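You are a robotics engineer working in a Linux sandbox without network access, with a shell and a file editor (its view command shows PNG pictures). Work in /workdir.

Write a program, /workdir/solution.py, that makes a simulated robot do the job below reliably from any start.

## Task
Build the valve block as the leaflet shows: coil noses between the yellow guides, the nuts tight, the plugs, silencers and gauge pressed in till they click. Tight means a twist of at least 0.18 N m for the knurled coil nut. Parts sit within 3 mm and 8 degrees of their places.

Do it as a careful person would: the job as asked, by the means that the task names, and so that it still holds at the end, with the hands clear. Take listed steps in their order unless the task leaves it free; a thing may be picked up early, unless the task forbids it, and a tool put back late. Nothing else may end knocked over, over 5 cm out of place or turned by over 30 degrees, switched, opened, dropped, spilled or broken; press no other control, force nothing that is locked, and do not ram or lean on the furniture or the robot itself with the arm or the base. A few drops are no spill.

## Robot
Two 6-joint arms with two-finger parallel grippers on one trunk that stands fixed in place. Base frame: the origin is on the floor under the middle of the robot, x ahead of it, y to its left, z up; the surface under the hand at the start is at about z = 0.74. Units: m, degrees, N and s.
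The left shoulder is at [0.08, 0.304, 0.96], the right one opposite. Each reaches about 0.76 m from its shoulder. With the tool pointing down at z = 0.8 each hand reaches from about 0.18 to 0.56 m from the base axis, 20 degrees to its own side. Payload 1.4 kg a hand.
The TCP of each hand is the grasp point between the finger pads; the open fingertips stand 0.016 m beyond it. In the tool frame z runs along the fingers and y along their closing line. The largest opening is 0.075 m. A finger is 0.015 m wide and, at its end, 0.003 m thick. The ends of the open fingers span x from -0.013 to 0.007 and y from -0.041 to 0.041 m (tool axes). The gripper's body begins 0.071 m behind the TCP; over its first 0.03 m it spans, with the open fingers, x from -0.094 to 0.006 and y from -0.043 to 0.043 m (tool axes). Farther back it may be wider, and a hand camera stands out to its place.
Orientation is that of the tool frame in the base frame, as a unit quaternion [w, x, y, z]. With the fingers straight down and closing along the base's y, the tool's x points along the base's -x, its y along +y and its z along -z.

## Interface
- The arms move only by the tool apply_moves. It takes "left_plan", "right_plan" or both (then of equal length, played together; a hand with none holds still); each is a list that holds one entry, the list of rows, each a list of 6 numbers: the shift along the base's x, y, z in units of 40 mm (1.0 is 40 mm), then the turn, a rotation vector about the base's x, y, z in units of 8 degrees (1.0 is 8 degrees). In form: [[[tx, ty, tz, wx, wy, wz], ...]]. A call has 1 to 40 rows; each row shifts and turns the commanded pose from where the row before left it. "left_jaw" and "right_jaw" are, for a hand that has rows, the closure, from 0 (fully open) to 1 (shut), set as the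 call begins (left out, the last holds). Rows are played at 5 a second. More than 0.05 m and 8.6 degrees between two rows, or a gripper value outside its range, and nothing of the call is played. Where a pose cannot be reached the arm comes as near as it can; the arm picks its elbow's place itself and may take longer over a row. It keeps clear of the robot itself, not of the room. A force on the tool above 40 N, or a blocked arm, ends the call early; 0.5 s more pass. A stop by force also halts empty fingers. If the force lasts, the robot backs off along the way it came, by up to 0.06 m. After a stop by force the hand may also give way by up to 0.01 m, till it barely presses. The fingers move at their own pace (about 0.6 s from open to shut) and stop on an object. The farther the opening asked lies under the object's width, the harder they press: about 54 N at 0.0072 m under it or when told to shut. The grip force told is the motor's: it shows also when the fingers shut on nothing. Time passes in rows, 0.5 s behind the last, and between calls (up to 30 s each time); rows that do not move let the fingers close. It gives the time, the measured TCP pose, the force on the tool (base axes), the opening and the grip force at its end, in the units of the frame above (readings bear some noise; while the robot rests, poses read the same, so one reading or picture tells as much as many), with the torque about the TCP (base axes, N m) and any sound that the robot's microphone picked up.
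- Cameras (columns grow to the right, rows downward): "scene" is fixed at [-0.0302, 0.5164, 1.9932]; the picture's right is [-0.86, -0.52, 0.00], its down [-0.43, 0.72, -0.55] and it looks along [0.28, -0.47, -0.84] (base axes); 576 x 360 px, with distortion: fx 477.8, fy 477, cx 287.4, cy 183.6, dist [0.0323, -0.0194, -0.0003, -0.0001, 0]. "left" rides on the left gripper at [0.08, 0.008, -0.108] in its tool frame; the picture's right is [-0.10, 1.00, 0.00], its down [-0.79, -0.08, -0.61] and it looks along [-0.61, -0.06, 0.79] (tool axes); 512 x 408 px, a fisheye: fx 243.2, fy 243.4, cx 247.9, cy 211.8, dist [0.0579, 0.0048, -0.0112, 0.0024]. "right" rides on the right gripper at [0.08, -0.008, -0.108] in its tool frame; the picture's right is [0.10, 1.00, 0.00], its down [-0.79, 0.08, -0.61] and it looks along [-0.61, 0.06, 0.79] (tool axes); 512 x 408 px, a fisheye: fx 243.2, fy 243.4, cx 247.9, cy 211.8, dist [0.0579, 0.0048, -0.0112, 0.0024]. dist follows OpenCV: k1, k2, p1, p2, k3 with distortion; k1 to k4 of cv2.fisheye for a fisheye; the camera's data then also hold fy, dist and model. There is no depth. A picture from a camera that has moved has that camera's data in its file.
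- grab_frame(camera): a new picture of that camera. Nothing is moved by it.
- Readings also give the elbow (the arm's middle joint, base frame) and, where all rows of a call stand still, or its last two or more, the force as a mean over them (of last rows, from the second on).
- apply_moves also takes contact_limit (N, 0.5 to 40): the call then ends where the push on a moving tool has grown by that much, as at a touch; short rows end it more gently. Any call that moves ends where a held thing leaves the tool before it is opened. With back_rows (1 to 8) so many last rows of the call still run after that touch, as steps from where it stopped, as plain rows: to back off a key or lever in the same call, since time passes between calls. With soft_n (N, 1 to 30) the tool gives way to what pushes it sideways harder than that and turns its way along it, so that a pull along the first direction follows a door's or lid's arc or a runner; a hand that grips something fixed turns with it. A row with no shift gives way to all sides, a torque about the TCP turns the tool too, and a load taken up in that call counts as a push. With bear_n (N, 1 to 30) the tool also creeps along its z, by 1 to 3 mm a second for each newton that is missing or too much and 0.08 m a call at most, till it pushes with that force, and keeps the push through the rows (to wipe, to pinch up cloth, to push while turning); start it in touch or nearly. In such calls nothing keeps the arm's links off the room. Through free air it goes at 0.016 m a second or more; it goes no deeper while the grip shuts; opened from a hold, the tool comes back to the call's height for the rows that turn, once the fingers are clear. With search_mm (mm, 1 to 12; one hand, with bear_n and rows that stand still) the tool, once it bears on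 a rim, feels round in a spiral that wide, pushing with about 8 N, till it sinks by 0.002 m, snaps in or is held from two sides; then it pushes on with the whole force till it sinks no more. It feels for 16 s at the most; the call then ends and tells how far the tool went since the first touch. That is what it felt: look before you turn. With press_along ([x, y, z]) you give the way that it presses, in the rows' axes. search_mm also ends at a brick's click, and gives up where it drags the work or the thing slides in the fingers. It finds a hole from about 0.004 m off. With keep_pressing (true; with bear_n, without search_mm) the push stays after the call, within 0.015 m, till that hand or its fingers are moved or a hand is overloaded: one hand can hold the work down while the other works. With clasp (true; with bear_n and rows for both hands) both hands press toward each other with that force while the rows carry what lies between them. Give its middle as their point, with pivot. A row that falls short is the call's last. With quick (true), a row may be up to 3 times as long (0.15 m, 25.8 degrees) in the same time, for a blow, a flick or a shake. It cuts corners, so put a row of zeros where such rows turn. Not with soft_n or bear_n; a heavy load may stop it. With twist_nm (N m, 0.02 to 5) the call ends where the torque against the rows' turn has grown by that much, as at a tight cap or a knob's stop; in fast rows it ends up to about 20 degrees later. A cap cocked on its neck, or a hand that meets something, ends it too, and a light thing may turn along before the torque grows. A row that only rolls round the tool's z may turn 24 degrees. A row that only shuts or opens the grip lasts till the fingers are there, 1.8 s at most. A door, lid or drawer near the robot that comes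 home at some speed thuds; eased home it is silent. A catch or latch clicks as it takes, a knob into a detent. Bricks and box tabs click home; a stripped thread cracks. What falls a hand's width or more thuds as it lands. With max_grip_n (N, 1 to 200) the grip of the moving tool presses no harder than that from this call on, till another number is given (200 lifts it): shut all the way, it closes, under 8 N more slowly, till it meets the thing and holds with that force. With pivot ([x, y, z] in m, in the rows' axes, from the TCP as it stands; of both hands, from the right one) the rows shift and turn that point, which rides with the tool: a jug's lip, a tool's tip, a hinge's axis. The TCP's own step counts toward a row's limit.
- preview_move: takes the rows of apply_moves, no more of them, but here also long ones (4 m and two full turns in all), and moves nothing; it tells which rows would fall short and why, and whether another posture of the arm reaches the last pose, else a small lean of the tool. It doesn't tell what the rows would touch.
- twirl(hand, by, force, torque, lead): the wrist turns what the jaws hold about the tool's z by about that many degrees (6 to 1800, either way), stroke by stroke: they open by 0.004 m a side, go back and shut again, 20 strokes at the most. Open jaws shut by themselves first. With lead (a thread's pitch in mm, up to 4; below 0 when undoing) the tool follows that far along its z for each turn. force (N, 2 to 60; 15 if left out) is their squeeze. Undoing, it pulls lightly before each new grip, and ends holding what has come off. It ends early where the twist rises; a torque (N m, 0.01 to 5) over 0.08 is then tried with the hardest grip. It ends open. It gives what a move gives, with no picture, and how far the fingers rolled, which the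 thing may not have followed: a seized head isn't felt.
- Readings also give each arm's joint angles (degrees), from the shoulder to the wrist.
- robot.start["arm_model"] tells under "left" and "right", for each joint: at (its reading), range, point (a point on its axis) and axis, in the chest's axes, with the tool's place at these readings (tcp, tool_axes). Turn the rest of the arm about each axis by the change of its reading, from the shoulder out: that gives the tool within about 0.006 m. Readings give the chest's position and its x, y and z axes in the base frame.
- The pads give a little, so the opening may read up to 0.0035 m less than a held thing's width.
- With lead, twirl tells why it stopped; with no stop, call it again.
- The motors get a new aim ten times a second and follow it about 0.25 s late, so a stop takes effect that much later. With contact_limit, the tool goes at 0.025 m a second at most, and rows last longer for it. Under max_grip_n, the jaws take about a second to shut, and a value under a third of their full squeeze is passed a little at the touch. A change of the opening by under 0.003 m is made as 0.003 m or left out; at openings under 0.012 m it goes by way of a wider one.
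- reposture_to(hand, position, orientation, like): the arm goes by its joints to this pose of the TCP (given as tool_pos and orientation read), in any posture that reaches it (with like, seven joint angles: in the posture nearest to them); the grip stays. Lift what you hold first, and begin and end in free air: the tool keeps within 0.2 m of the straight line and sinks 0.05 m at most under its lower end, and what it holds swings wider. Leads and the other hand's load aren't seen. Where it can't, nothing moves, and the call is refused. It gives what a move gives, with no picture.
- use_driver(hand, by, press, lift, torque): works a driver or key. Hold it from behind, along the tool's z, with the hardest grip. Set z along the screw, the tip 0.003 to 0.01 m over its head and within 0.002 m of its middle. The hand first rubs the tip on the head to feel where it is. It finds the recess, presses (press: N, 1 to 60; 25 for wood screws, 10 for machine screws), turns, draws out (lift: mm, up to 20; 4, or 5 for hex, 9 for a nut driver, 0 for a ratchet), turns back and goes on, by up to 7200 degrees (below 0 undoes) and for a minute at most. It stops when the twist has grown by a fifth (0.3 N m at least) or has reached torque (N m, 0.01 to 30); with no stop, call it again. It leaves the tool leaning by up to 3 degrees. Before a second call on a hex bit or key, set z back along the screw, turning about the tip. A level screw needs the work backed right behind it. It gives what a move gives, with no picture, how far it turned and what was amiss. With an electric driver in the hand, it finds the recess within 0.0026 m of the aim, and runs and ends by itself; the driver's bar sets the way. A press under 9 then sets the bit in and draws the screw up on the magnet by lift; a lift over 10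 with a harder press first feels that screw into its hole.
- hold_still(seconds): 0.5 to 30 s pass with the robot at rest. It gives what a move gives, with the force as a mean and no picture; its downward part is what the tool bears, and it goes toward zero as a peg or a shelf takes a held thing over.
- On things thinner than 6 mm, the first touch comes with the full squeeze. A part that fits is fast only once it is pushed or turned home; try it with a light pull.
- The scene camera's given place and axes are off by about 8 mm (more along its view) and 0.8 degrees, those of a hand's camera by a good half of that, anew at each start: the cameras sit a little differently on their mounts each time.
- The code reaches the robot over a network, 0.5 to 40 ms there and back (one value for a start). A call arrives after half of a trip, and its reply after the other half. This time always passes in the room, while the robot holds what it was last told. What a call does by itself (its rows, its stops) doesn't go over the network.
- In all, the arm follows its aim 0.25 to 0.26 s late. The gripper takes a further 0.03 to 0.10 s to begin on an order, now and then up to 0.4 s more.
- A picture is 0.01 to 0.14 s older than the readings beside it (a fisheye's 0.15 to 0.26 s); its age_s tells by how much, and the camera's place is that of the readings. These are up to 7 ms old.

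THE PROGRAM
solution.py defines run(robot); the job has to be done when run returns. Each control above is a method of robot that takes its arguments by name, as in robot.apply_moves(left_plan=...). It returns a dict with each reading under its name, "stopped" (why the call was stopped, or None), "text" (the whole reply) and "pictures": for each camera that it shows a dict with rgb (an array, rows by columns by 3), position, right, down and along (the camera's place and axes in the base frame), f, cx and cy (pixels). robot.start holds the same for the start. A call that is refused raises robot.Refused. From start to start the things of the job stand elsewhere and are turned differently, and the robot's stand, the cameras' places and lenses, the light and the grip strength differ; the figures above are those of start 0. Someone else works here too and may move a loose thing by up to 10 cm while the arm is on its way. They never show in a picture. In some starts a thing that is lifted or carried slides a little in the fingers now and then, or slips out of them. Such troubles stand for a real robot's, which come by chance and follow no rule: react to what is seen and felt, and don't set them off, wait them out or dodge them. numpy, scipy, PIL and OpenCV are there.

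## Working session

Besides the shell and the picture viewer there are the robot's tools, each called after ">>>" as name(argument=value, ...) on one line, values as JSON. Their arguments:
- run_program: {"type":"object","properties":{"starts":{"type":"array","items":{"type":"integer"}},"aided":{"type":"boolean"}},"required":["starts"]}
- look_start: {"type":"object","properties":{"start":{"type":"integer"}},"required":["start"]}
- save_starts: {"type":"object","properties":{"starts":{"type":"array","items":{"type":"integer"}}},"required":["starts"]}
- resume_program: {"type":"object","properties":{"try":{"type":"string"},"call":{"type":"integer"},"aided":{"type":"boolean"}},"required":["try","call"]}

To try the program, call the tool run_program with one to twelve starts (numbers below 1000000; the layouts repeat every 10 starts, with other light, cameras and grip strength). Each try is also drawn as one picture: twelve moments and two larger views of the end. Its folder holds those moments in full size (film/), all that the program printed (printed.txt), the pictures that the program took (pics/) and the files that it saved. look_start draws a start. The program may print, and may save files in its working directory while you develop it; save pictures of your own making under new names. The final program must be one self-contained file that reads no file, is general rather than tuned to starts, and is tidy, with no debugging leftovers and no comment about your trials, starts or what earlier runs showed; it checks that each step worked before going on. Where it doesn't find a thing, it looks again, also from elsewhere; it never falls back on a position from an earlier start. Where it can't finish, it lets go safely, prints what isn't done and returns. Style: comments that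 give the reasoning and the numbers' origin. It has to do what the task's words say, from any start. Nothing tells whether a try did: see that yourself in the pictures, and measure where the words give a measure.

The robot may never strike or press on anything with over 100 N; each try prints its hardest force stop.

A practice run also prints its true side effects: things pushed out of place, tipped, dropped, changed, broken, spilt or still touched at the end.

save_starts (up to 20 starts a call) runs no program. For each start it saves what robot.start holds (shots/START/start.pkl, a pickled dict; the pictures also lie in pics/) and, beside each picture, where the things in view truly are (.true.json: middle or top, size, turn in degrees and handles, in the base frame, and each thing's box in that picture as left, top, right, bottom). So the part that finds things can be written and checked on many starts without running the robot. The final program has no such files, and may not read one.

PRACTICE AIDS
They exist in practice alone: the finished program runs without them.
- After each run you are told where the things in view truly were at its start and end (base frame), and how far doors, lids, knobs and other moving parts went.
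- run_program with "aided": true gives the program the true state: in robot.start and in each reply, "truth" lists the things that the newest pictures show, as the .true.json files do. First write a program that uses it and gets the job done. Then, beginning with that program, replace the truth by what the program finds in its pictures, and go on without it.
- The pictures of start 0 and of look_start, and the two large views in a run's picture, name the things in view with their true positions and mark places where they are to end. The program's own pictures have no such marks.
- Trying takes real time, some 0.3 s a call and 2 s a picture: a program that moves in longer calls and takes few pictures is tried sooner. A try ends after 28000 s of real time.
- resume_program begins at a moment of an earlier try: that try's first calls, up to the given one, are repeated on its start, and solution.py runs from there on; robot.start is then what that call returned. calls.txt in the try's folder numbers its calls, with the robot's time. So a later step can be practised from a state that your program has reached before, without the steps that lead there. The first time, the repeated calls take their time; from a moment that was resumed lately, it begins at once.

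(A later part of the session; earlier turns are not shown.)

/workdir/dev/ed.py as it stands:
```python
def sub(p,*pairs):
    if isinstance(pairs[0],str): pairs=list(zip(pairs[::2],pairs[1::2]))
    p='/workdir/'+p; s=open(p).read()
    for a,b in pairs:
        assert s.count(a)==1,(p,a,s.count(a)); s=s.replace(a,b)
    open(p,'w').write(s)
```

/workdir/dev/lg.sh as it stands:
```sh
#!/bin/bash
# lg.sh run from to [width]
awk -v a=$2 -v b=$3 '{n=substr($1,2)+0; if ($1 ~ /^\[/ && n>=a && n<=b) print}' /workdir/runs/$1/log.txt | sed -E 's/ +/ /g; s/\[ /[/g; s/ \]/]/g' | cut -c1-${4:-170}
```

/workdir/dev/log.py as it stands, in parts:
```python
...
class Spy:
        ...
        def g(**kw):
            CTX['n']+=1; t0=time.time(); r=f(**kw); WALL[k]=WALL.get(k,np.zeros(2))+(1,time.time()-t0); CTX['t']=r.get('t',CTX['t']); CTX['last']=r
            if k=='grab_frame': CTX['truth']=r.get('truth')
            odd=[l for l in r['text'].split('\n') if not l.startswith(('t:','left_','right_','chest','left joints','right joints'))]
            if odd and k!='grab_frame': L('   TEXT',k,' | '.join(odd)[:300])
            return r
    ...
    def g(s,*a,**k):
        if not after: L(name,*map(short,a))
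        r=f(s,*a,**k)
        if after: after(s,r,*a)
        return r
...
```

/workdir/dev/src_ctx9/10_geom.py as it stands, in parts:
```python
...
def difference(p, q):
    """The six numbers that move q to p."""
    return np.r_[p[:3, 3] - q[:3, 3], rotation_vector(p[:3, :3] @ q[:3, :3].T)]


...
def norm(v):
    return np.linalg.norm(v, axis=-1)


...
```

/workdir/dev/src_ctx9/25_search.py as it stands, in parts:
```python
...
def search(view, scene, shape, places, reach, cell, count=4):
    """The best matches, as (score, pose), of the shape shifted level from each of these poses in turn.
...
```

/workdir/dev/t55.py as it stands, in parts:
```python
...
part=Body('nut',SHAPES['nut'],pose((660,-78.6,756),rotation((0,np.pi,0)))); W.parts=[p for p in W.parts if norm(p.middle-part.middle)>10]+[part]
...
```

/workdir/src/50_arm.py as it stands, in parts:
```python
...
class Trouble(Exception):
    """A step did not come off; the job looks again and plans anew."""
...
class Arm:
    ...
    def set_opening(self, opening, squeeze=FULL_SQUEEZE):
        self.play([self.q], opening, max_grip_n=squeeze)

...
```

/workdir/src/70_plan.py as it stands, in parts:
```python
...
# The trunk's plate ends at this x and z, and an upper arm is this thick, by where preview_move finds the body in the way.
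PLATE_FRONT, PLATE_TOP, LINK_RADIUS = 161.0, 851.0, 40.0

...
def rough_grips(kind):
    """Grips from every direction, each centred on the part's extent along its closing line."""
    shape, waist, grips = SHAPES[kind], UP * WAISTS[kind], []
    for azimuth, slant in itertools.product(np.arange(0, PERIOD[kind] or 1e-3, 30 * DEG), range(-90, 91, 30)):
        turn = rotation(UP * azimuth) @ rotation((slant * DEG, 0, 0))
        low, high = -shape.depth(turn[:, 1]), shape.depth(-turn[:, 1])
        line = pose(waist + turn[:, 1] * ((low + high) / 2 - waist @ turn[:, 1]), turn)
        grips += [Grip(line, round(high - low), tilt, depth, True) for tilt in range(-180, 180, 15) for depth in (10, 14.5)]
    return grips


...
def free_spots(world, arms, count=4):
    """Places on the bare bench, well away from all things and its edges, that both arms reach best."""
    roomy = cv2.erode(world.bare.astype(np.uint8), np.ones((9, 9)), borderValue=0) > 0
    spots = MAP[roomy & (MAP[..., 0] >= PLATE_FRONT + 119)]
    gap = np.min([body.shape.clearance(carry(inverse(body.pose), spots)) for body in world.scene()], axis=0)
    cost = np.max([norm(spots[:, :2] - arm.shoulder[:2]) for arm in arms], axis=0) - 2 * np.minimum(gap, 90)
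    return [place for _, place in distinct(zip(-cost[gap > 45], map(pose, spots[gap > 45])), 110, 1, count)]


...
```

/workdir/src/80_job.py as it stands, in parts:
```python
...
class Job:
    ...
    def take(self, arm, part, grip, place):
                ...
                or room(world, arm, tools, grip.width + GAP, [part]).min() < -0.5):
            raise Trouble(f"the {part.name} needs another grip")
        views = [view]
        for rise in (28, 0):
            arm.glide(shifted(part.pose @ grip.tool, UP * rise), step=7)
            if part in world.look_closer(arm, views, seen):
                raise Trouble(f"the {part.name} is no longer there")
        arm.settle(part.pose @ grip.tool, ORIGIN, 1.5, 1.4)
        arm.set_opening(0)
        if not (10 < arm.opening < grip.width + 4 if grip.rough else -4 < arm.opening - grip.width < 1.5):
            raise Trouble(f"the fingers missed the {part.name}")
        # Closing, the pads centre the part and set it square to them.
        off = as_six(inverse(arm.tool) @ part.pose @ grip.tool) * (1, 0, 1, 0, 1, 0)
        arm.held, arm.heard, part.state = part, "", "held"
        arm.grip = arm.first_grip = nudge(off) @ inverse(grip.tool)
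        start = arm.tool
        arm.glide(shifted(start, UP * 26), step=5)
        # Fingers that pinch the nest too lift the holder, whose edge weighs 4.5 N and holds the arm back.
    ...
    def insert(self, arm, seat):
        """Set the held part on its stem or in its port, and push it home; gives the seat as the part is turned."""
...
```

```bash
cd /workdir && python3 - <<'E'
import sys; sys.path.insert(0,'dev')
from ed import sub
sub('src/70_plan.py','161.0, 851.0, 40.0','165.0, 856.0, 46.0','for tilt in range(-180, 180, 15) for depth in (10, 14.5)]\n    return grips','for tilt in range(-180, 180, 15) for depth in (10, 14.5, 17.5)]\n    return grips','PLATE_FRONT + 119','PLATE_FRONT + 115')
sub('src/80_job.py','''        arm.set_opening(0)
        if not (10 <''','''        if norm(difference(part.pose @ grip.tool, arm.tool)[:3]) > 4.5:
            raise Trouble(f"the hand does not get down to the {part.name}")
        arm.set_opening(0)
        if not (10 <''')
E
cd dev; python3 t55.py | tail -1;  ./lg.sh 021_start35 70 140 185 | grep -v "stops so far"
```

```text
True
[70 143] play l 24 foot [-2.8 5.2 64.1] lean [1. -2.1] yaw -0.1 F [-0.6 1.2 9.1] w 22.8
[70 143] feel_in 8 4
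[71 160] TEXT apply_moves the left tool went since the first touch: [-0.0001, -0.0002, -0.0011]
[72 160] press [573. 5. 890.] 4
[73 163] play l 10 foot [-6.5 6.7 65.6] lean [3.1 -8.5] yaw -0.2 F [8.9 -4.5 2.8] w 22.8
[74 166] play l 14 foot [-4.6 8.6 63.1] lean [0.8 -2.4] yaw 0.0 F [-2. 1.2 2.7] w 22.8
[75 166] look ma0.79/878 seen 0 sh0.34 foot [-4.5 8.7 62.9] lean [0.8 -2.4] yaw 0.0 ERR [0.2 0. 22.2] tilt 6 TRUE [-4.4 8. 40.4] yaw 0 grip [12.3 0. 20.8]
[76 168] play l 4 foot [-4.3 8.8 62.5] lean [0.9 -2.3] yaw 0.0 F [1.2 0.8 5.2] w 22.8
[77 169] play l 4 foot [-4.1 8.8 62.6] lean [1.2 -2.6] yaw -0.0 F [1.1 0.8 5.5] w 22.8
[78 171] play l 4 foot [-3.9 8.9 62.5] lean [1. -2.5] yaw -0.1 F [-2.3 2.6 3.] w 22.8
[79 172] play l 4 foot [-3.9 9.1 62.4] lean [1.4 -2.2] yaw 0.1 F [-2. 1.5 2.8] w 22.8
[80 173] play l 4 foot [-3.7 9.2 62.5] lean [1.4 -2.2] yaw 0.1 F [0.8 1.1 5.5] w 22.8
[80 173] press [568. 4. 863.] 4
[81 179] play l 23 foot [-3.5 9.7 61.9] lean [1.5 -2.6] yaw 0.1 F [-1.8 1.5 7.3] w 22.8
[81 179] feel_in 8 4
[82 195] TEXT apply_moves the left tool went since the first touch: [0.0, -0.0009, -0.0013]
[83 196] press [575. 0. 888.] 4
[84 199] play l 10 foot [-6.4 12.2 62.6] lean [3.3 -9.6] yaw -1.7 F [-1. -0.1 2.] w 22.8
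[85 202] play l 15 foot [-4.7 8.4 60.9] lean [1.1 -3.4] yaw -0.5 F [-3.2 1.2 1.2] w 22.8
[86 202] look ma0.77/878 seen 0 sh0.38 foot [-4. 9.1 60.9] lean [1.1 -3.5] yaw -0.6 ERR [0.5 1.5 21.1] tilt 3 TRUE [-4.2 6.6 39.4] yaw 0 grip [12.3 0. 20.8]
[87 204] play l 4 foot [-3.9 9.2 60.7] lean [1. -3.3] yaw -0.2 F [-1.9 1.2 3.8] w 22.8
[88 205] play l 4 foot [-3.8 9.4 60.6] lean [1.2 -3.2] yaw -0.1 F [-1.8 1.7 3.8] w 22.8
[89 207] play l 4 foot [-3.8 9.3 60.6] lean [1.3 -3.4] yaw -0.1 F [1.7 -0.5 3.7] w 22.8
[90 208] play l 4 foot [-4.1 9.4 60.6] lean [1.3 -3.3] yaw -0.2 F [-3.3 0.9 2.4] w 22.8
[91 209] play l 4 foot [-3.9 9.4 60.6] lean [1.3 -3.3] yaw -0.2 F [2.4 0.2 4.] w 22.8
[91 209] press [566. 8. 863.] 4
[92 214] play l 23 foot [-4.9 10.6 59.8] lean [1.6 -3.5] yaw -0.4 F [-1.6 1.5 4.4] w 22.8
[92 214] feel_in 8 4
[93 231] TEXT apply_moves the left tool went since the first touch: [-0.0004, -0.0012, 0.0003]
[94 232] press [576. -0. 887.] 4
[95 235] play l 10 foot [-5.9 13.2 62.] lean [4.2 -9.9] yaw -1.9 F [0.1 0.4 2.4] w 22.8
[96 238] play l 16 foot [-4.2 13.6 60.1] lean [1.2 -3.] yaw -0.4 F [-8. 4.7 -1.2] w 22.8
[97 238] look ma0.79/854 seen 1 sh0.41 foot [-4.9 12.9 47.7] lean [1.2 -4.6] yaw -0.5 ERR [-0.1 2.3 7.7] tilt 6 TRUE [-4.6 9.4 39.4] yaw 0 grip [21. -0.1 29.8]
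[98 240] play l 4 foot [-3.8 11.3 47.7] lean [1. -2.9] yaw -0.2 F [-2. 1.1 0.8] w 22.8
[99 241] play l 4 foot [-3.4 10.2 47.7] lean [0.7 -1.7] yaw -0.1 F [-1.9 2.2 -0.3] w 22.8
[100 243] play l 4 foot [-2.1 7.1 46.2] lean [0.4 -0.9] yaw 0.1 F [-2. 0.8 -0.3] w 22.8
[101 244] play l 4 foot [-1.6 6.3 45.] lean [0.4 -0.6] yaw 0.1 F [-2.2 1.1 0.2] w 22.8
[102 246] play l 4 foot [-0.6 4.3 38.] lean [-0.2 0.2] yaw 0.1 F [-1.2 1. -0.8] w 22.8
[102 246] press [571. 1. 876.] 4
[103 248] play l 10 foot [-0.3 4.6 34.1] lean [0.1 -0.1] yaw 0.1 F [0.9 0.8 0.] w 22.8
[103 248] feel_in 8 4
[104 262] TEXT apply_moves the left tool went since the first touch: [-0.001, 0.001, -0.0073] | stopped in row 3 (left hand): it sank and bears again, or is held from two sides; the com
[105 263] press [571. 3. 864.] 4
[106 266] play l 10 foot [-2.6 2.2 26.2] lean [1.4 -0.] yaw 3.0 F [9.4 -3.5 2.9] w 22.8
[106 266] press [568. 4. 839.] 8
[107 270] play l 17 foot [-0.7 2.3 18.2] lean [0.4 -0.9] yaw 0.1 F [-7.2 4. 5.2] w 22.8
[107 270] press [568. 4. 839.] 8
[108 273] play l 15 foot [-1.2 1.6 13.] lean [0.5 -0.9] yaw 3.4 F [-3.9 2.4 4.6] w 22.8
[108 273] press [568. 5. 839.] 8
[109 277] play l 17 foot [0.1 1.3 12.7] lean [0.2 -0.3] yaw -2.9 F [-0.6 0.3 4.6] w 22.8
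[109 277] press [568. 4. 839.] 8
[110 282] play l 20 foot [-1.8 0.9 11.8] lean [2.1 -0.4] yaw 4.1 F [-1.4 1.7 5.1] w 22.8
[110 282] press [569. 5. 839.] 8
[111 286] play l 21 foot [-1. 0.6 10.7] lean [-0.5 -0.3] yaw -4.0 F [-8.5 2.3 3.7] w 22.8
[111 286] TROUBLE the coil does not go down 
[111 286] recover
[112 289] play l 10 foot [-1.3 -0. 46.2] lean [-0.7 0.2] yaw -3.4 F [-0.2 -0.5 -2.] w 22.8
[112 289] set_aside left
[112 289] set_down left [280. 290. 740.]
[112 289] carry_to left [280. 290. 740.] 20
[113 297] play l 34 tool [278.5 286.8 795.7] F [0. 0.2 1.5] w 22.8
[114 297] look seen 0 sh0.30 tool [278.5 286.8 795.7] ERR [-3.2 -3.4 10.3] tilt 4 grip [21. -0.1 29.8]
[114 297] press [279. 289. 776.] 3
[115 300] play l 13 tool [278.8 287.9 786.8] F [-5.1 -4.8 19.6] w 22.8
[115 300] let_go left loose
[116 301] play l 1 tool [277.4 288.2 786.2] F [-0.4 0.8 0.7] w 34.8
[117 303] play l 7 tool [276.3 288.5 818.6] F [0. 0.3 -1.2] w 34.8
[117 303] fit_part coil [569. 3. 803.]
[117 303] fetch coil [569. 3. 803.]
[117 303] hunt coil
[117 303] look_at 240 0
[118 307] play l 18 tool [278.5 287. 889.7] F [0.6 -1.5 0.3] w 74.8
[119 307] look ma0.74/282 seen 0 sh-1.00 tool [278.8 286.7 890.3] ERR [-2. -5.8 -0.] tilt 0 
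[119 307] examine coil 
[119 307] look_at 190 50 30
[120 314] play l 9 tool [277.1 278.1 836.5] F [1.2 -0.2 -0.2] w 74.8
[121 314] look nu0.94/85 nu0.82/40 ma0.67/364 seen 2 sh-1.00 tool [277.3 278.3 836.9] ERR [-2. -5.8 -0.] tilt 0 
[121 314] look_at 190 -50 30
[122 320] play l 23 tool [272.6 288.5 838.2] F [0. 0.7 0.9] w 74.8
[123 320] look nu0.87/83 nu0.87/84 ma0.48/86 seen 2 sh-1.00 tool [272.9 288.4 838.7] ERR [-2. -5.8 -0.] tilt 0 
[123 320] look_at 190 0 5
[124 322] play l 9 tool [286.8 280.4 836.2] F [-1.7 0.8 -0.5] w 74.8
[125 322] look nu0.83/36 nu0.95/62 ma0.62/218 seen 2 sh-1.00 tool [287. 280.4 836.4] ERR [-2. -5.8 -0.] tilt 0 
[125 322] MAKEOUT 0.81 [279.7 286.3 757.8] up [-0. -0. 1.] ERR [-0.7 -1.7 2.8] tilt 0
[125 322] HUNTED coil [279.7 286.3 755.] up [0. 0. 1.] ERR [-0.7 -1.7 0.] tilt 0
[125 322] take left coil w24 tilt40 [536. 381. 750.]
[126 344] play l 11 tool [529.6 376.4 844.6] F [-2.2 -0.6 0.3] w 34.8
[127 344] look so0.64/109 co0.97/119 nu1.00/12 nu0.70/60 nu0.81/16 ma0.12/8 seen 2 sh0.97 tool [530.1 376.6 842.8] ERR [-4.3 -0.8 0.1] tilt 0 
[128 347] play l 8 tool [534.2 378.9 803.6] F [-0.4 0. 0.8] w 34.8
[129 347] look co0.97/119 nu0.50/72 so0.79/94 seen 2 sh0.97 tool [533.4 378.2 803.6] ERR [-2.3 -0.1 0.2] tilt 0 
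[130 349] play l 7 tool [532.9 378.3 775.8] F [0.1 0.2 0.6] w 34.8
[131 349] look co0.88/119 nu0.52/71 so0.77/91 seen 2 sh0.88 tool [532.5 377.8 775.9] ERR [-1.5 -0.3 0.4] tilt 0 
[132 351] play l 4 tool [531.6 377.4 773.3] F [0.1 -0.4 -0.2] w 34.8
[133 352] play l 1 tool [531.9 376.9 773.3] F [-1.3 0. 0.6] w 23.2
[134 354] play l 8 tool [527.8 375.9 791.4] F [3.9 1.3 -4.5] w 23.2
[135 356] play l 7 tool [531.4 376.6 773.8] F [-0.8 -0.1 0.4] w 23.2
[135 356] let_go left loose
[136 357] play l 1 tool [531.7 376.7 774.] F [-0.4 0.8 0.8] w 35.2
[137 359] play l 7 tool [529.4 376.7 802.6] F [-0.1 -0.1 -1.3] w 35.2
[137 359] TROUBLE the coil is caught 
[137 359] recover
[138 360] play l 1 tool [529.5 377.1 802.4] F [0.4 -0.4 1.] w 46.2
[139 362] play l 6 tool [528.1 377.3 827.1] F [-0.3 0.4 -1.3] w 46.2
[139 362] fit_part coil [569. 3. 803.]
[139 362] fetch coil [569. 3. 803.]
[139 362] take left coil w24 tilt35 [280. 286. 740.]
[140 370] play l 21 tool [278.4 282. 833.6] F [-0.3 0. 0.8] w 35.2
```

```bash
cd /workdir/dev; ./lg.sh 021_start35 30 70 185 | grep -v "stops so far"; cat sv.py
```

```text
[30 75] play l 22 foot [0.4 -3.2 53.3] lean [-0.3 0.8] yaw 0.8 F [-2.9 1.4 -0.4] w 23.2
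[31 75] look ma0.65/1080 seen 1 sh0.81 foot [-1.2 -3.8 52.8] lean [-0.3 1.5] yaw 0.9 ERR [0.4 1.6 1.5] tilt 1 TRUE [-1.6 -5. 51.4] yaw 2 grip [14.4 0.1 20.2]
[32 78] play l 7 foot [-0.3 -2.2 41.4] lean [-0.3 0.9] yaw 0.6 F [1.7 -0.3 0.1] w 23.2
[33 78] look ma0.66/1092 seen 1 sh0.85 foot [-0.5 -3.1 40.1] lean [-0.3 1.1] yaw 0.9 ERR [-0. 0.6 0.8] tilt 1 TRUE [-0.5 -3.4 39.4] yaw 2 grip [14.4 0.1 20.2]
[34 79] play l 4 foot [0.1 -1.3 38.5] lean [-0.1 0.4] yaw 0.3 F [2.5 -1.1 0.1] w 23.2
[35 81] play l 4 foot [1.1 -2.1 39.2] lean [-0.2 0.6] yaw -0.1 F [-2. 0.3 -1.2] w 23.2
[36 82] play l 4 foot [0.9 -1.5 39.7] lean [-0.2 0.4] yaw -0.0 F [1.4 0.3 -0.7] w 23.2
[37 83] play l 4 foot [0.1 1.1 43.9] lean [-0. -0.1] yaw -0.2 F [2.4 -0.5 -0.4] w 23.2
[38 85] play l 4 foot [1.3 -1.7 41.2] lean [-0.2 0.3] yaw -0.0 F [-0.8 0. -1.6] w 23.2
[38 85] press [614. 40. 863.] 4
[39 88] play l 12 foot [1.9 -1.2 28.3] lean [-0.2 0.7] yaw -0.2 F [9.7 -4. -0.8] w 23.2
[39 88] press [614. 40. 827.] 8
[40 92] play l 18 foot [-1.9 -1.7 -0.3] lean [0.2 0.1] yaw 0.5 F [8.5 -3.1 1.4] w 23.2
[40 92] let_go left placed
[41 93] play l 1 foot [-0. -2.5 -3.4] lean [-0.1 0.3] yaw 0.6 F [-0.7 -0.6 -0.8] w 35.2
[42 95] play l 7 tool [610.8 42.1 850.6] F [0.2 -0.3 -0.2] w 35.2
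[43 95] look ma0.68/1062 seen 0 sh-1.00 tool [610.3 41.4 850.7] ERR [-0.5 -2. -2.8] tilt 0 TRUE [0.5 -0.4 -0.6] yaw 1 
[43 95] MEASURE coil -0.1 sh 0.84 ERR [-0.2 0.4 0.5] tilt 0 TRUE [0.5 -0.4 -0.6] yaw 1
[43 95] fit_part coil [569. 3. 803.]
[43 95] fetch coil [569. 3. 803.]
[43 95] take left coil w24 tilt40 [589. 271. 750.]
[44 100] play l 13 tool [583.7 267.2 840.8] F [1.8 0.5 -0.2] w 35.2
[45 100] look so0.87/55 co0.91/174 co0.95/119 nu1.00/9 ma0.79/156 seen 2 sh0.95 tool [583.4 265.7 840.7] ERR [-1.2 0.6 0.1] tilt 0 
[46 102] play l 8 tool [584.4 267.8 805.7] F [0.3 -1.4 0.9] w 35.2
[47 102] look co0.89/174 co0.97/119 ma0.78/90 so0.76/76 seen 2 sh0.97 tool [584.9 267.9 806.1] ERR [-1.3 0.5 0.3] tilt 0 
[48 105] play l 7 tool [583.7 268.3 776.8] F [-0.6 0.1 0.2] w 35.2
[49 105] look co0.79/173 co0.88/118 ma0.69/61 so0.65/83 seen 2 sh0.88 tool [583.7 269.9 776.8] ERR [-1.1 0. 0.7] tilt 0 
[50 106] play l 4 tool [582.9 270. 774.3] F [-1.4 1.1 0.7] w 35.2
[51 107] play l 1 tool [583.1 269.5 774.5] F [0.2 -0.1 -0.3] w 23.2
[52 110] play l 8 tool [578.5 270.1 790.5] F [-0.6 -0.9 -1.8] w 23.2
[52 110] insert left [569. 3. 803.]
[52 110] carry_to left [569. 3. 803.] 53.5 0
[53 113] play l 15 foot [-1.7 0.8 64.6] lean [0.3 -0.2] yaw 0.3 F [1.1 -0.6 4.3] w 22.8
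[54 113] look ma0.76/978 seen 0 sh0.25 foot [-2.7 1.1 64.3] lean [0.4 -0.2] yaw 0.5 ERR [-0.2 -3. 23.9] tilt 16 TRUE [-2.4 4.1 40.4] yaw 1 grip [12.3 0. 20.8]
[55 116] play l 10 foot [-2.1 1.3 63.8] lean [0.7 -0.9] yaw 0.6 F [1.5 -0.4 6.7] w 22.8
[56 116] look ma0.77/977 seen 0 sh0.28 foot [-2.7 1.3 64.3] lean [0.8 -0.9] yaw 0.6 ERR [0.8 -3.6 23.8] tilt 17 TRUE [-3.2 4.7 40.4] yaw 1 grip [12.3 0. 20.8]
[57 118] play l 4 foot [-2.7 1.5 64.1] lean [0.4 -1.5] yaw 0.4 F [-1.7 0.9 7.] w 22.8
[58 119] play l 4 foot [-2.5 1.8 64.1] lean [0.6 -1.4] yaw 0.0 F [-1.3 1.5 6.5] w 22.8
[59 120] play l 4 foot [-2.5 2.3 64.2] lean [0.7 -1.5] yaw 0.0 F [-1. 1.6 5.8] w 22.8
[60 122] play l 4 foot [-2.5 2.5 64.3] lean [0.8 -1.5] yaw 0.1 F [-0.2 1.9 6.2] w 22.8
[61 123] play l 4 foot [-2.3 2.8 64.3] lean [0.8 -1.6] yaw 0.1 F [-2. 3.2 6.3] w 22.8
[61 123] press [567. 6. 863.] 4
[62 128] play l 23 foot [-2.1 2.7 63.4] lean [0.9 -1.6] yaw -0.0 F [-1. 1.1 8.5] w 22.8
[63 131] play l 10 foot [-3. 3.1 64.5] lean [0.8 -1.8] yaw 0.2 F [0.2 0.1 6.6] w 22.8
[64 131] look ma0.76/930 seen 0 sh0.29 foot [-3.2 3.1 64.5] lean [0.8 -1.8] yaw 0.3 ERR [0.4 -3.4 23.9] tilt 16 TRUE [-3.4 6.1 40.4] yaw 0 grip [12.3 0. 20.8]
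[65 132] play l 4 foot [-3.1 3.4 64.4] lean [0.9 -1.7] yaw 0.3 F [-1.1 0.8 6.1] w 22.8
[66 134] play l 4 foot [-3.2 3.8 64.2] lean [0.9 -1.8] yaw 0.3 F [0.3 1.4 7.3] w 22.8
[67 135] play l 4 foot [-3. 4. 64.2] lean [1. -1.8] yaw 0.1 F [-2.4 1.6 6.1] w 22.8
[68 136] play l 4 foot [-3. 4.2 64.3] lean [1.1 -1.8] yaw 0.1 F [-1.4 2.9 5.8] w 22.8
[69 138] play l 4 foot [-2.6 4.3 64.3] lean [1.1 -1.9] yaw 0.1 F [-1.2 1.7 6.1] w 22.8
[69 138] press [567. 6. 863.] 4
[70 143] play l 24 foot [-2.8 5.2 64.1] lean [1. -2.1] yaw -0.1 F [-0.6 1.2 9.1] w 22.8
[70 143] feel_in 8 4
from lib import *
import sys
def load(run): return pickle.load(open(f'/workdir/runs/{run}/snaps.pkl','rb'))
def toview(e):
    v=View.__new__(View); v.focal,v.centre,v.dist=e['lens']; v.pose=e['cam']; v.rgb=cv2.imdecode(e['rgb'],1).astype(np.float32); v.image=v.rgb@OPPONENT.T.astype(np.float32)
    v.free=np.unpackbits(e['free']).reshape(v.rgb.shape[:2])>0; return v
def tobodies(e):
    out=[]
    for n,p,s in e['bodies']: b=Body(n,SHAPES[n],p); b.state=s; out.append(b)
    return out
def toworld(e):
    W=World(); B=tobodies(e); W.manifold=B[0]; W.leaflet=([b for b in B if b.name=='leaflet']+[None])[0]; W.holders=[b for b in B if 'holder' in b.name]; W.parts=[b for b in B if b.name in HOLDS]; return W
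if __name__=='__main__':
    # sv.py run cols scale [crop=x0,y0,x1,y1] [raw] calls...
    S=load(sys.argv[1]); cols=int(sys.argv[2]); k=int(sys.argv[3]); crop=None; ims=[]; raw=False
    for a in sys.argv[4:]:
        if a.startswith('crop='): crop=list(map(int,a[5:].split(','))); continue
        if a=='raw': raw=not raw; continue
        e=min(S,key=lambda e:abs(e['n']-int(a))); B=tobodies(e)
        im=draw(toview(e),[] if raw else B,B,k=k,crop=crop).copy(); cv2.putText(im,str(e['n']),(4,16),0,0.6,(0,255,255),2); ims.append(im)
    mont(ims,cols,'/workdir/dev/m.png')
```

```bash
cd /workdir/dev; python3 sv.py 021_start35 3 2 crop=150,130,350,330 31 49 54 raw 31 54 97
```

```text
(no output)
```

View /workdir/dev/m.png

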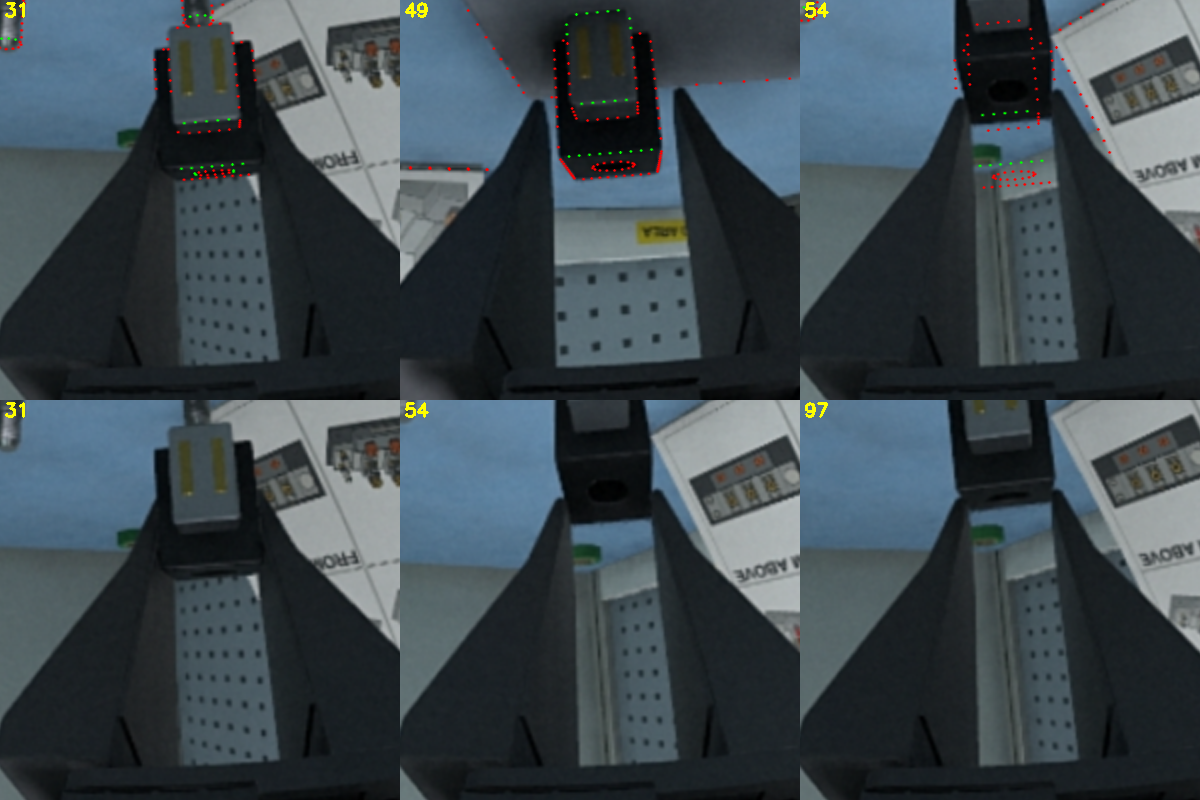

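```bash
cd /workdir/dev; cat > t56.py <<'E'
import re,glob,sys,numpy as np
for f in sorted(glob.glob('/workdir/runs/%s_*/log.txt'%sys.argv[1])):
    kind=None; first=False; sh=[]
    for l in open(f):
        m=re.search(r'\] take (\w+) (\w+) w\S+ tilt(\S+)',l)
        if m: kind=m[2]; tilt=m[3]
        if '] carry_to' in l: first=True
        m=re.search(r'look .*sh(\S+) .*ERR \[([^]]*)\] tilt (\d+).* grip \[([^]]*)\]',l)
        if m and first:
            first=False; e=np.array(m[2].split(),float); g=np.array(m[4].split(),float); s=float(m[1]); sh.append(s)
            t=np.radians(float(tilt)); H=dict(coil=(19,6),nut=(11,9),plug=(24,8),silencer=(34,3),gauge=(33,6))[kind]
            down=g[0]*np.sin(t)+g[2]*np.cos(t)-(H[0]+H[1]*np.cos(t))
            if s<0.5 or abs(e[2])>3 or abs(down)>4.5 or int(m[3])>4: print(f[-21:-8],l.split(']')[0],kind,tilt,'sh',s,'err',e,'tilt',m[3],'seen slide %.1f'%down)
E
python3 t56.py 021; python3 t56.py 013
```

```text
s/021_start31 [149 307 nut -5 sh 0.68 err [-1.  -0.2  2.8] tilt 6 seen slide -2.7
s/021_start31 [320 677 nut 0 sh 0.73 err [0.6 0.  1.2] tilt 5 seen slide -0.6
s/021_start31 [421 924 nut 0 sh 0.61 err [-0.9 -0.1  2.6] tilt 6 seen slide -0.4
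s/021_start31 [573 1250 plug -5 sh 0.83 err [ 3.5  2.8 10.1] tilt 2 seen slide -1.2
s/021_start31 [635 1367 silencer 45 sh 0.7 err [-0.   0.9  0.3] tilt 1 seen slide -5.9
s/021_start31 [654 1408 silencer 45 sh 0.84 err [-2.8  1.9  1.7] tilt 2 seen slide -5.9
s/021_start32 [75 158 coil 50 sh 0.93 err [ 7.7  3.6 -5.5] tilt 1 seen slide -0.9
s/021_start32 [242 613 nut -20 sh 0.8 err [-0.4 -0.5  6.3] tilt 4 seen slide -2.1
s/021_start33 [601 1206 nut -5 sh 0.65 err [1.9 0.9 1.1] tilt 6 seen slide 4.3
s/021_start33 [768 1546 plug 40 sh 0.0 err [ 4.2 -2.3  2.3] tilt 1 seen slide -0.8
s/021_start33 [803 1617 plug 40 sh 0.27 err [0.7 0.7 1.3] tilt 0 seen slide 0.3
s/021_start34 [565 1068 nut 90 sh 0.69 err [-0.2 -0.8 -4.4] tilt 91 seen slide -4.6
s/021_start35 [54 113 coil 40 sh 0.25 err [-0.2 -3.  23.9] tilt 16 seen slide 0.2
s/021_start35 [114 297 coil 40 sh 0.3 err [-3.2 -3.4 10.3] tilt 4 seen slide 12.7
s/021_start36 [137 302 nut -5 sh 0.68 err [ 2.7 -1.4  4.3] tilt 4 seen slide -3.1
s/021_start36 [562 1281 silencer 5 sh 0.49 err [ 0.7 -1.1  0.7] tilt 1 seen slide 0.8
s/021_start37 [785 1481 plug 55 sh 0.82 err [ 6.3  2.9 -5.8] tilt 1 seen slide 1.3
s/021_start37 [920 1759 gauge 60 sh 0.81 err [ 3.   2.1 -6.9] tilt 1 seen slide -1.2
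s/021_start38 [203 467 nut 0 sh 0.6 err [-0.1  0.4  4.1] tilt 4 seen slide -1.6
s/021_start39 [251 558 nut -5 sh 0.65 err [ 2.3 -0.4  0.4] tilt 5 seen slide 2.7
s/013_start10 [95 200 nut -10 sh 0.93 err [ 1.5 -0.9  3.9] tilt 5 seen slide -5.8
s/013_start10 [306 739 nut -5 sh 0.43 err [-1.9  2.8 -5.6] tilt 94 seen slide -1.6
s/013_start10 [378 973 nut -5 sh 0.45 err [-0.6  5.9 -4.1] tilt 95 seen slide -2.2
s/013_start11 [136 344 nut -5 sh 0.56 err [-1.1  0.5  3.4] tilt 1 seen slide -2.7
s/013_start11 [562 1227 plug 30 sh 0.77 err [0.4 0.4 0.5] tilt 2 seen slide -6.6
s/013_start13 [150 353 nut -10 sh 0.87 err [ 0.5 -0.1  1.9] tilt 5 seen slide -1.5
s/013_start13 [355 708 nut -5 sh 0.65 err [ 0.1  0.7 -1.3] tilt 6 seen slide 1.0
s/013_start13 [478 992 nut 0 sh 0.87 err [-0.   0.3  0.4] tilt 6 seen slide 0.4
s/013_start13 [603 1267 plug 40 sh 0.48 err [ 5.1 -3.3 11.5] tilt 1 seen slide -9.4
s/013_start13 [628 1366 plug 40 sh 0.0 err [0.3 1.4 0.3] tilt 0 seen slide -2.8
s/013_start14 [98 229 nut 40 sh 0.96 err [ 0.6 -1.7  5.5] tilt 1 seen slide -0.4
s/013_start14 [678 1295 nut 40 sh 0.78 err [-0.7 -2.4 -5.5] tilt 1 seen slide 0.8
s/013_start14 [873 1704 plug 15 sh 0.78 err [ 0.6 -1.3  1.2] tilt 1 seen slide -4.7
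s/013_start14 [897 1738 silencer 25 sh 0.98 err [ 1.3 -1.9  1.6] tilt 1 seen slide -4.7
s/013_start16 [448 1137 plug 0 sh 0.78 err [-0.2 -3.3 -4.5] tilt 0 seen slide 1.0
s/013_start18 [96 200 nut 0 sh 0.6 err [0.7 0.4 0.8] tilt 5 seen slide -2.0
s/013_start19 [512 1183 plug 20 sh 0.86 err [-0.6  0.6  0.7] tilt 1 seen slide -4.9
s/013_start19 [567 1282 plug 20 sh 0.77 err [-0.8  1.5  1.8] tilt 1 seen slide -5.3
```

```bash
cd /workdir/dev; python3 sv.py 021_start33 4 2 crop=160,120,340,300 768 770 803 805 raw 768 770 803 805; ./lg.sh 021_start33 762 782 170 | grep -v "stops so far"
```

```text
[762 1535] play r 7 tool [461.5 -213. 781.8] F [0.3 0. 0.3] w 32.4
[763 1535] look pl0.65/75 pl0.71/17 pl0.90/71 si0.86/69 ga0.76/91 ma0.71/289 fi0.64/272 seen 5 sh0.90 tool [461.8 -212.1 782.] ERR [0.4 0.8 0.2] tilt 0 
[764 1536] play r 4 tool [459.8 -215.6 779.9] F [0. 0.2 0.1] w 32.4
[765 1538] play r 1 tool [459.3 -213.9 779.4] F [-1.1 -0.5 -0.1] w 21.2
[766 1540] play r 8 tool [457.8 -212.9 801.] F [-0.1 0.3 -1.9] w 21.2
[766 1540] insert right [583. 60. 781.]
[766 1540] carry_to right [583. 60. 781.] 22.3 0
[767 1546] play r 28 foot [-0.6 1.2 14.4] lean [0.6 -0.9] yaw 0.5 F [3.5 3.3 0.] w 21.2
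[768 1546] look fi0.44/9 ma0.20/514 seen 0 sh0.00 foot [-0.5 1.2 14.3] lean [0.6 -0.9] yaw 0.6 ERR [4.2 -2.3 2.3] tilt 1 TRUE [-4.6 3.3 12.] yaw 1 grip [16.5 0. 24.4]
[769 1549] play r 5 foot [0.9 -1.5 9.4] lean [0.2 -0.] yaw 0.2 F [2.5 1.2 0.] w 21.2
[770 1549] look ma0.32/475 seen 0 sh0.00 foot [0.9 -1.5 9.4] lean [0.2 -0.] yaw 0.2 ERR [4.8 -1.7 1.4] tilt 1 TRUE [-3.8 0.2 8.] yaw 1 grip [16.5 0. 24.4]
[771 1551] play r 4 foot [0.5 -1.8 9.8] lean [0.1 -0.] yaw 0.3 F [0.5 0.8 0.5] w 21.2
[772 1552] play r 4 foot [2. -1.9 9.9] lean [-0.2 0.3] yaw -0.2 F [1.8 1.8 -1.3] w 21.2
[773 1554] play r 4 foot [1.9 -1.9 9.9] lean [-0.4 0.4] yaw -0.2 F [3.6 2.5 0.] w 21.2
[774 1555] play r 4 foot [0.8 -0.2 10.6] lean [-0. 0.] yaw -0.2 F [1.8 1. 0.2] w 21.2
[775 1556] play r 4 foot [0.5 -0.9 10.] lean [-0. 0.1] yaw 0.1 F [2. 1.7 -0.9] w 21.2
[775 1556] press [580. 60. 816.] 20
[776 1560] play r 16 foot [0.7 0.8 8.3] lean [0.6 -0.] yaw 0.0 F [0.8 -0.2 2.4] w 21.2
[777 1562] play r 4 foot [0.9 0.4 10.6] lean [0.6 0.1] yaw 0.0 F [1.7 1.5 -0.3] w 21.2
[778 1562] look ma0.31/509 seen 0 sh0.00 foot [0.9 0.4 10.6] lean [0.6 0.1] yaw 0.0 ERR [3.6 -2.7 2.6] tilt 1 TRUE [-2.6 3.1 8.] yaw 1 grip [16.5 0. 24.4]
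[779 1563] play r 4 foot [0.8 0.1 9.7] lean [0. 0.] yaw -0.1 F [3.8 3.5 -0.1] w 21.2
[780 1565] play r 4 foot [0.2 0.7 9.6] lean [0. 0.] yaw -0.1 F [-0.2 1.2 0.2] w 21.2
[781 1566] play r 4 foot [0.9 0. 11.9] lean [-0.2 -0.] yaw 0.4 F [-2.4 -1.3 -1.5] w 21.2
[782 1567] play r 4 foot [1.9 -1.1 17.] lean [-0.4 0.3] yaw 0.4 F [-3.6 -2.5 -0.4] w 21.2
```

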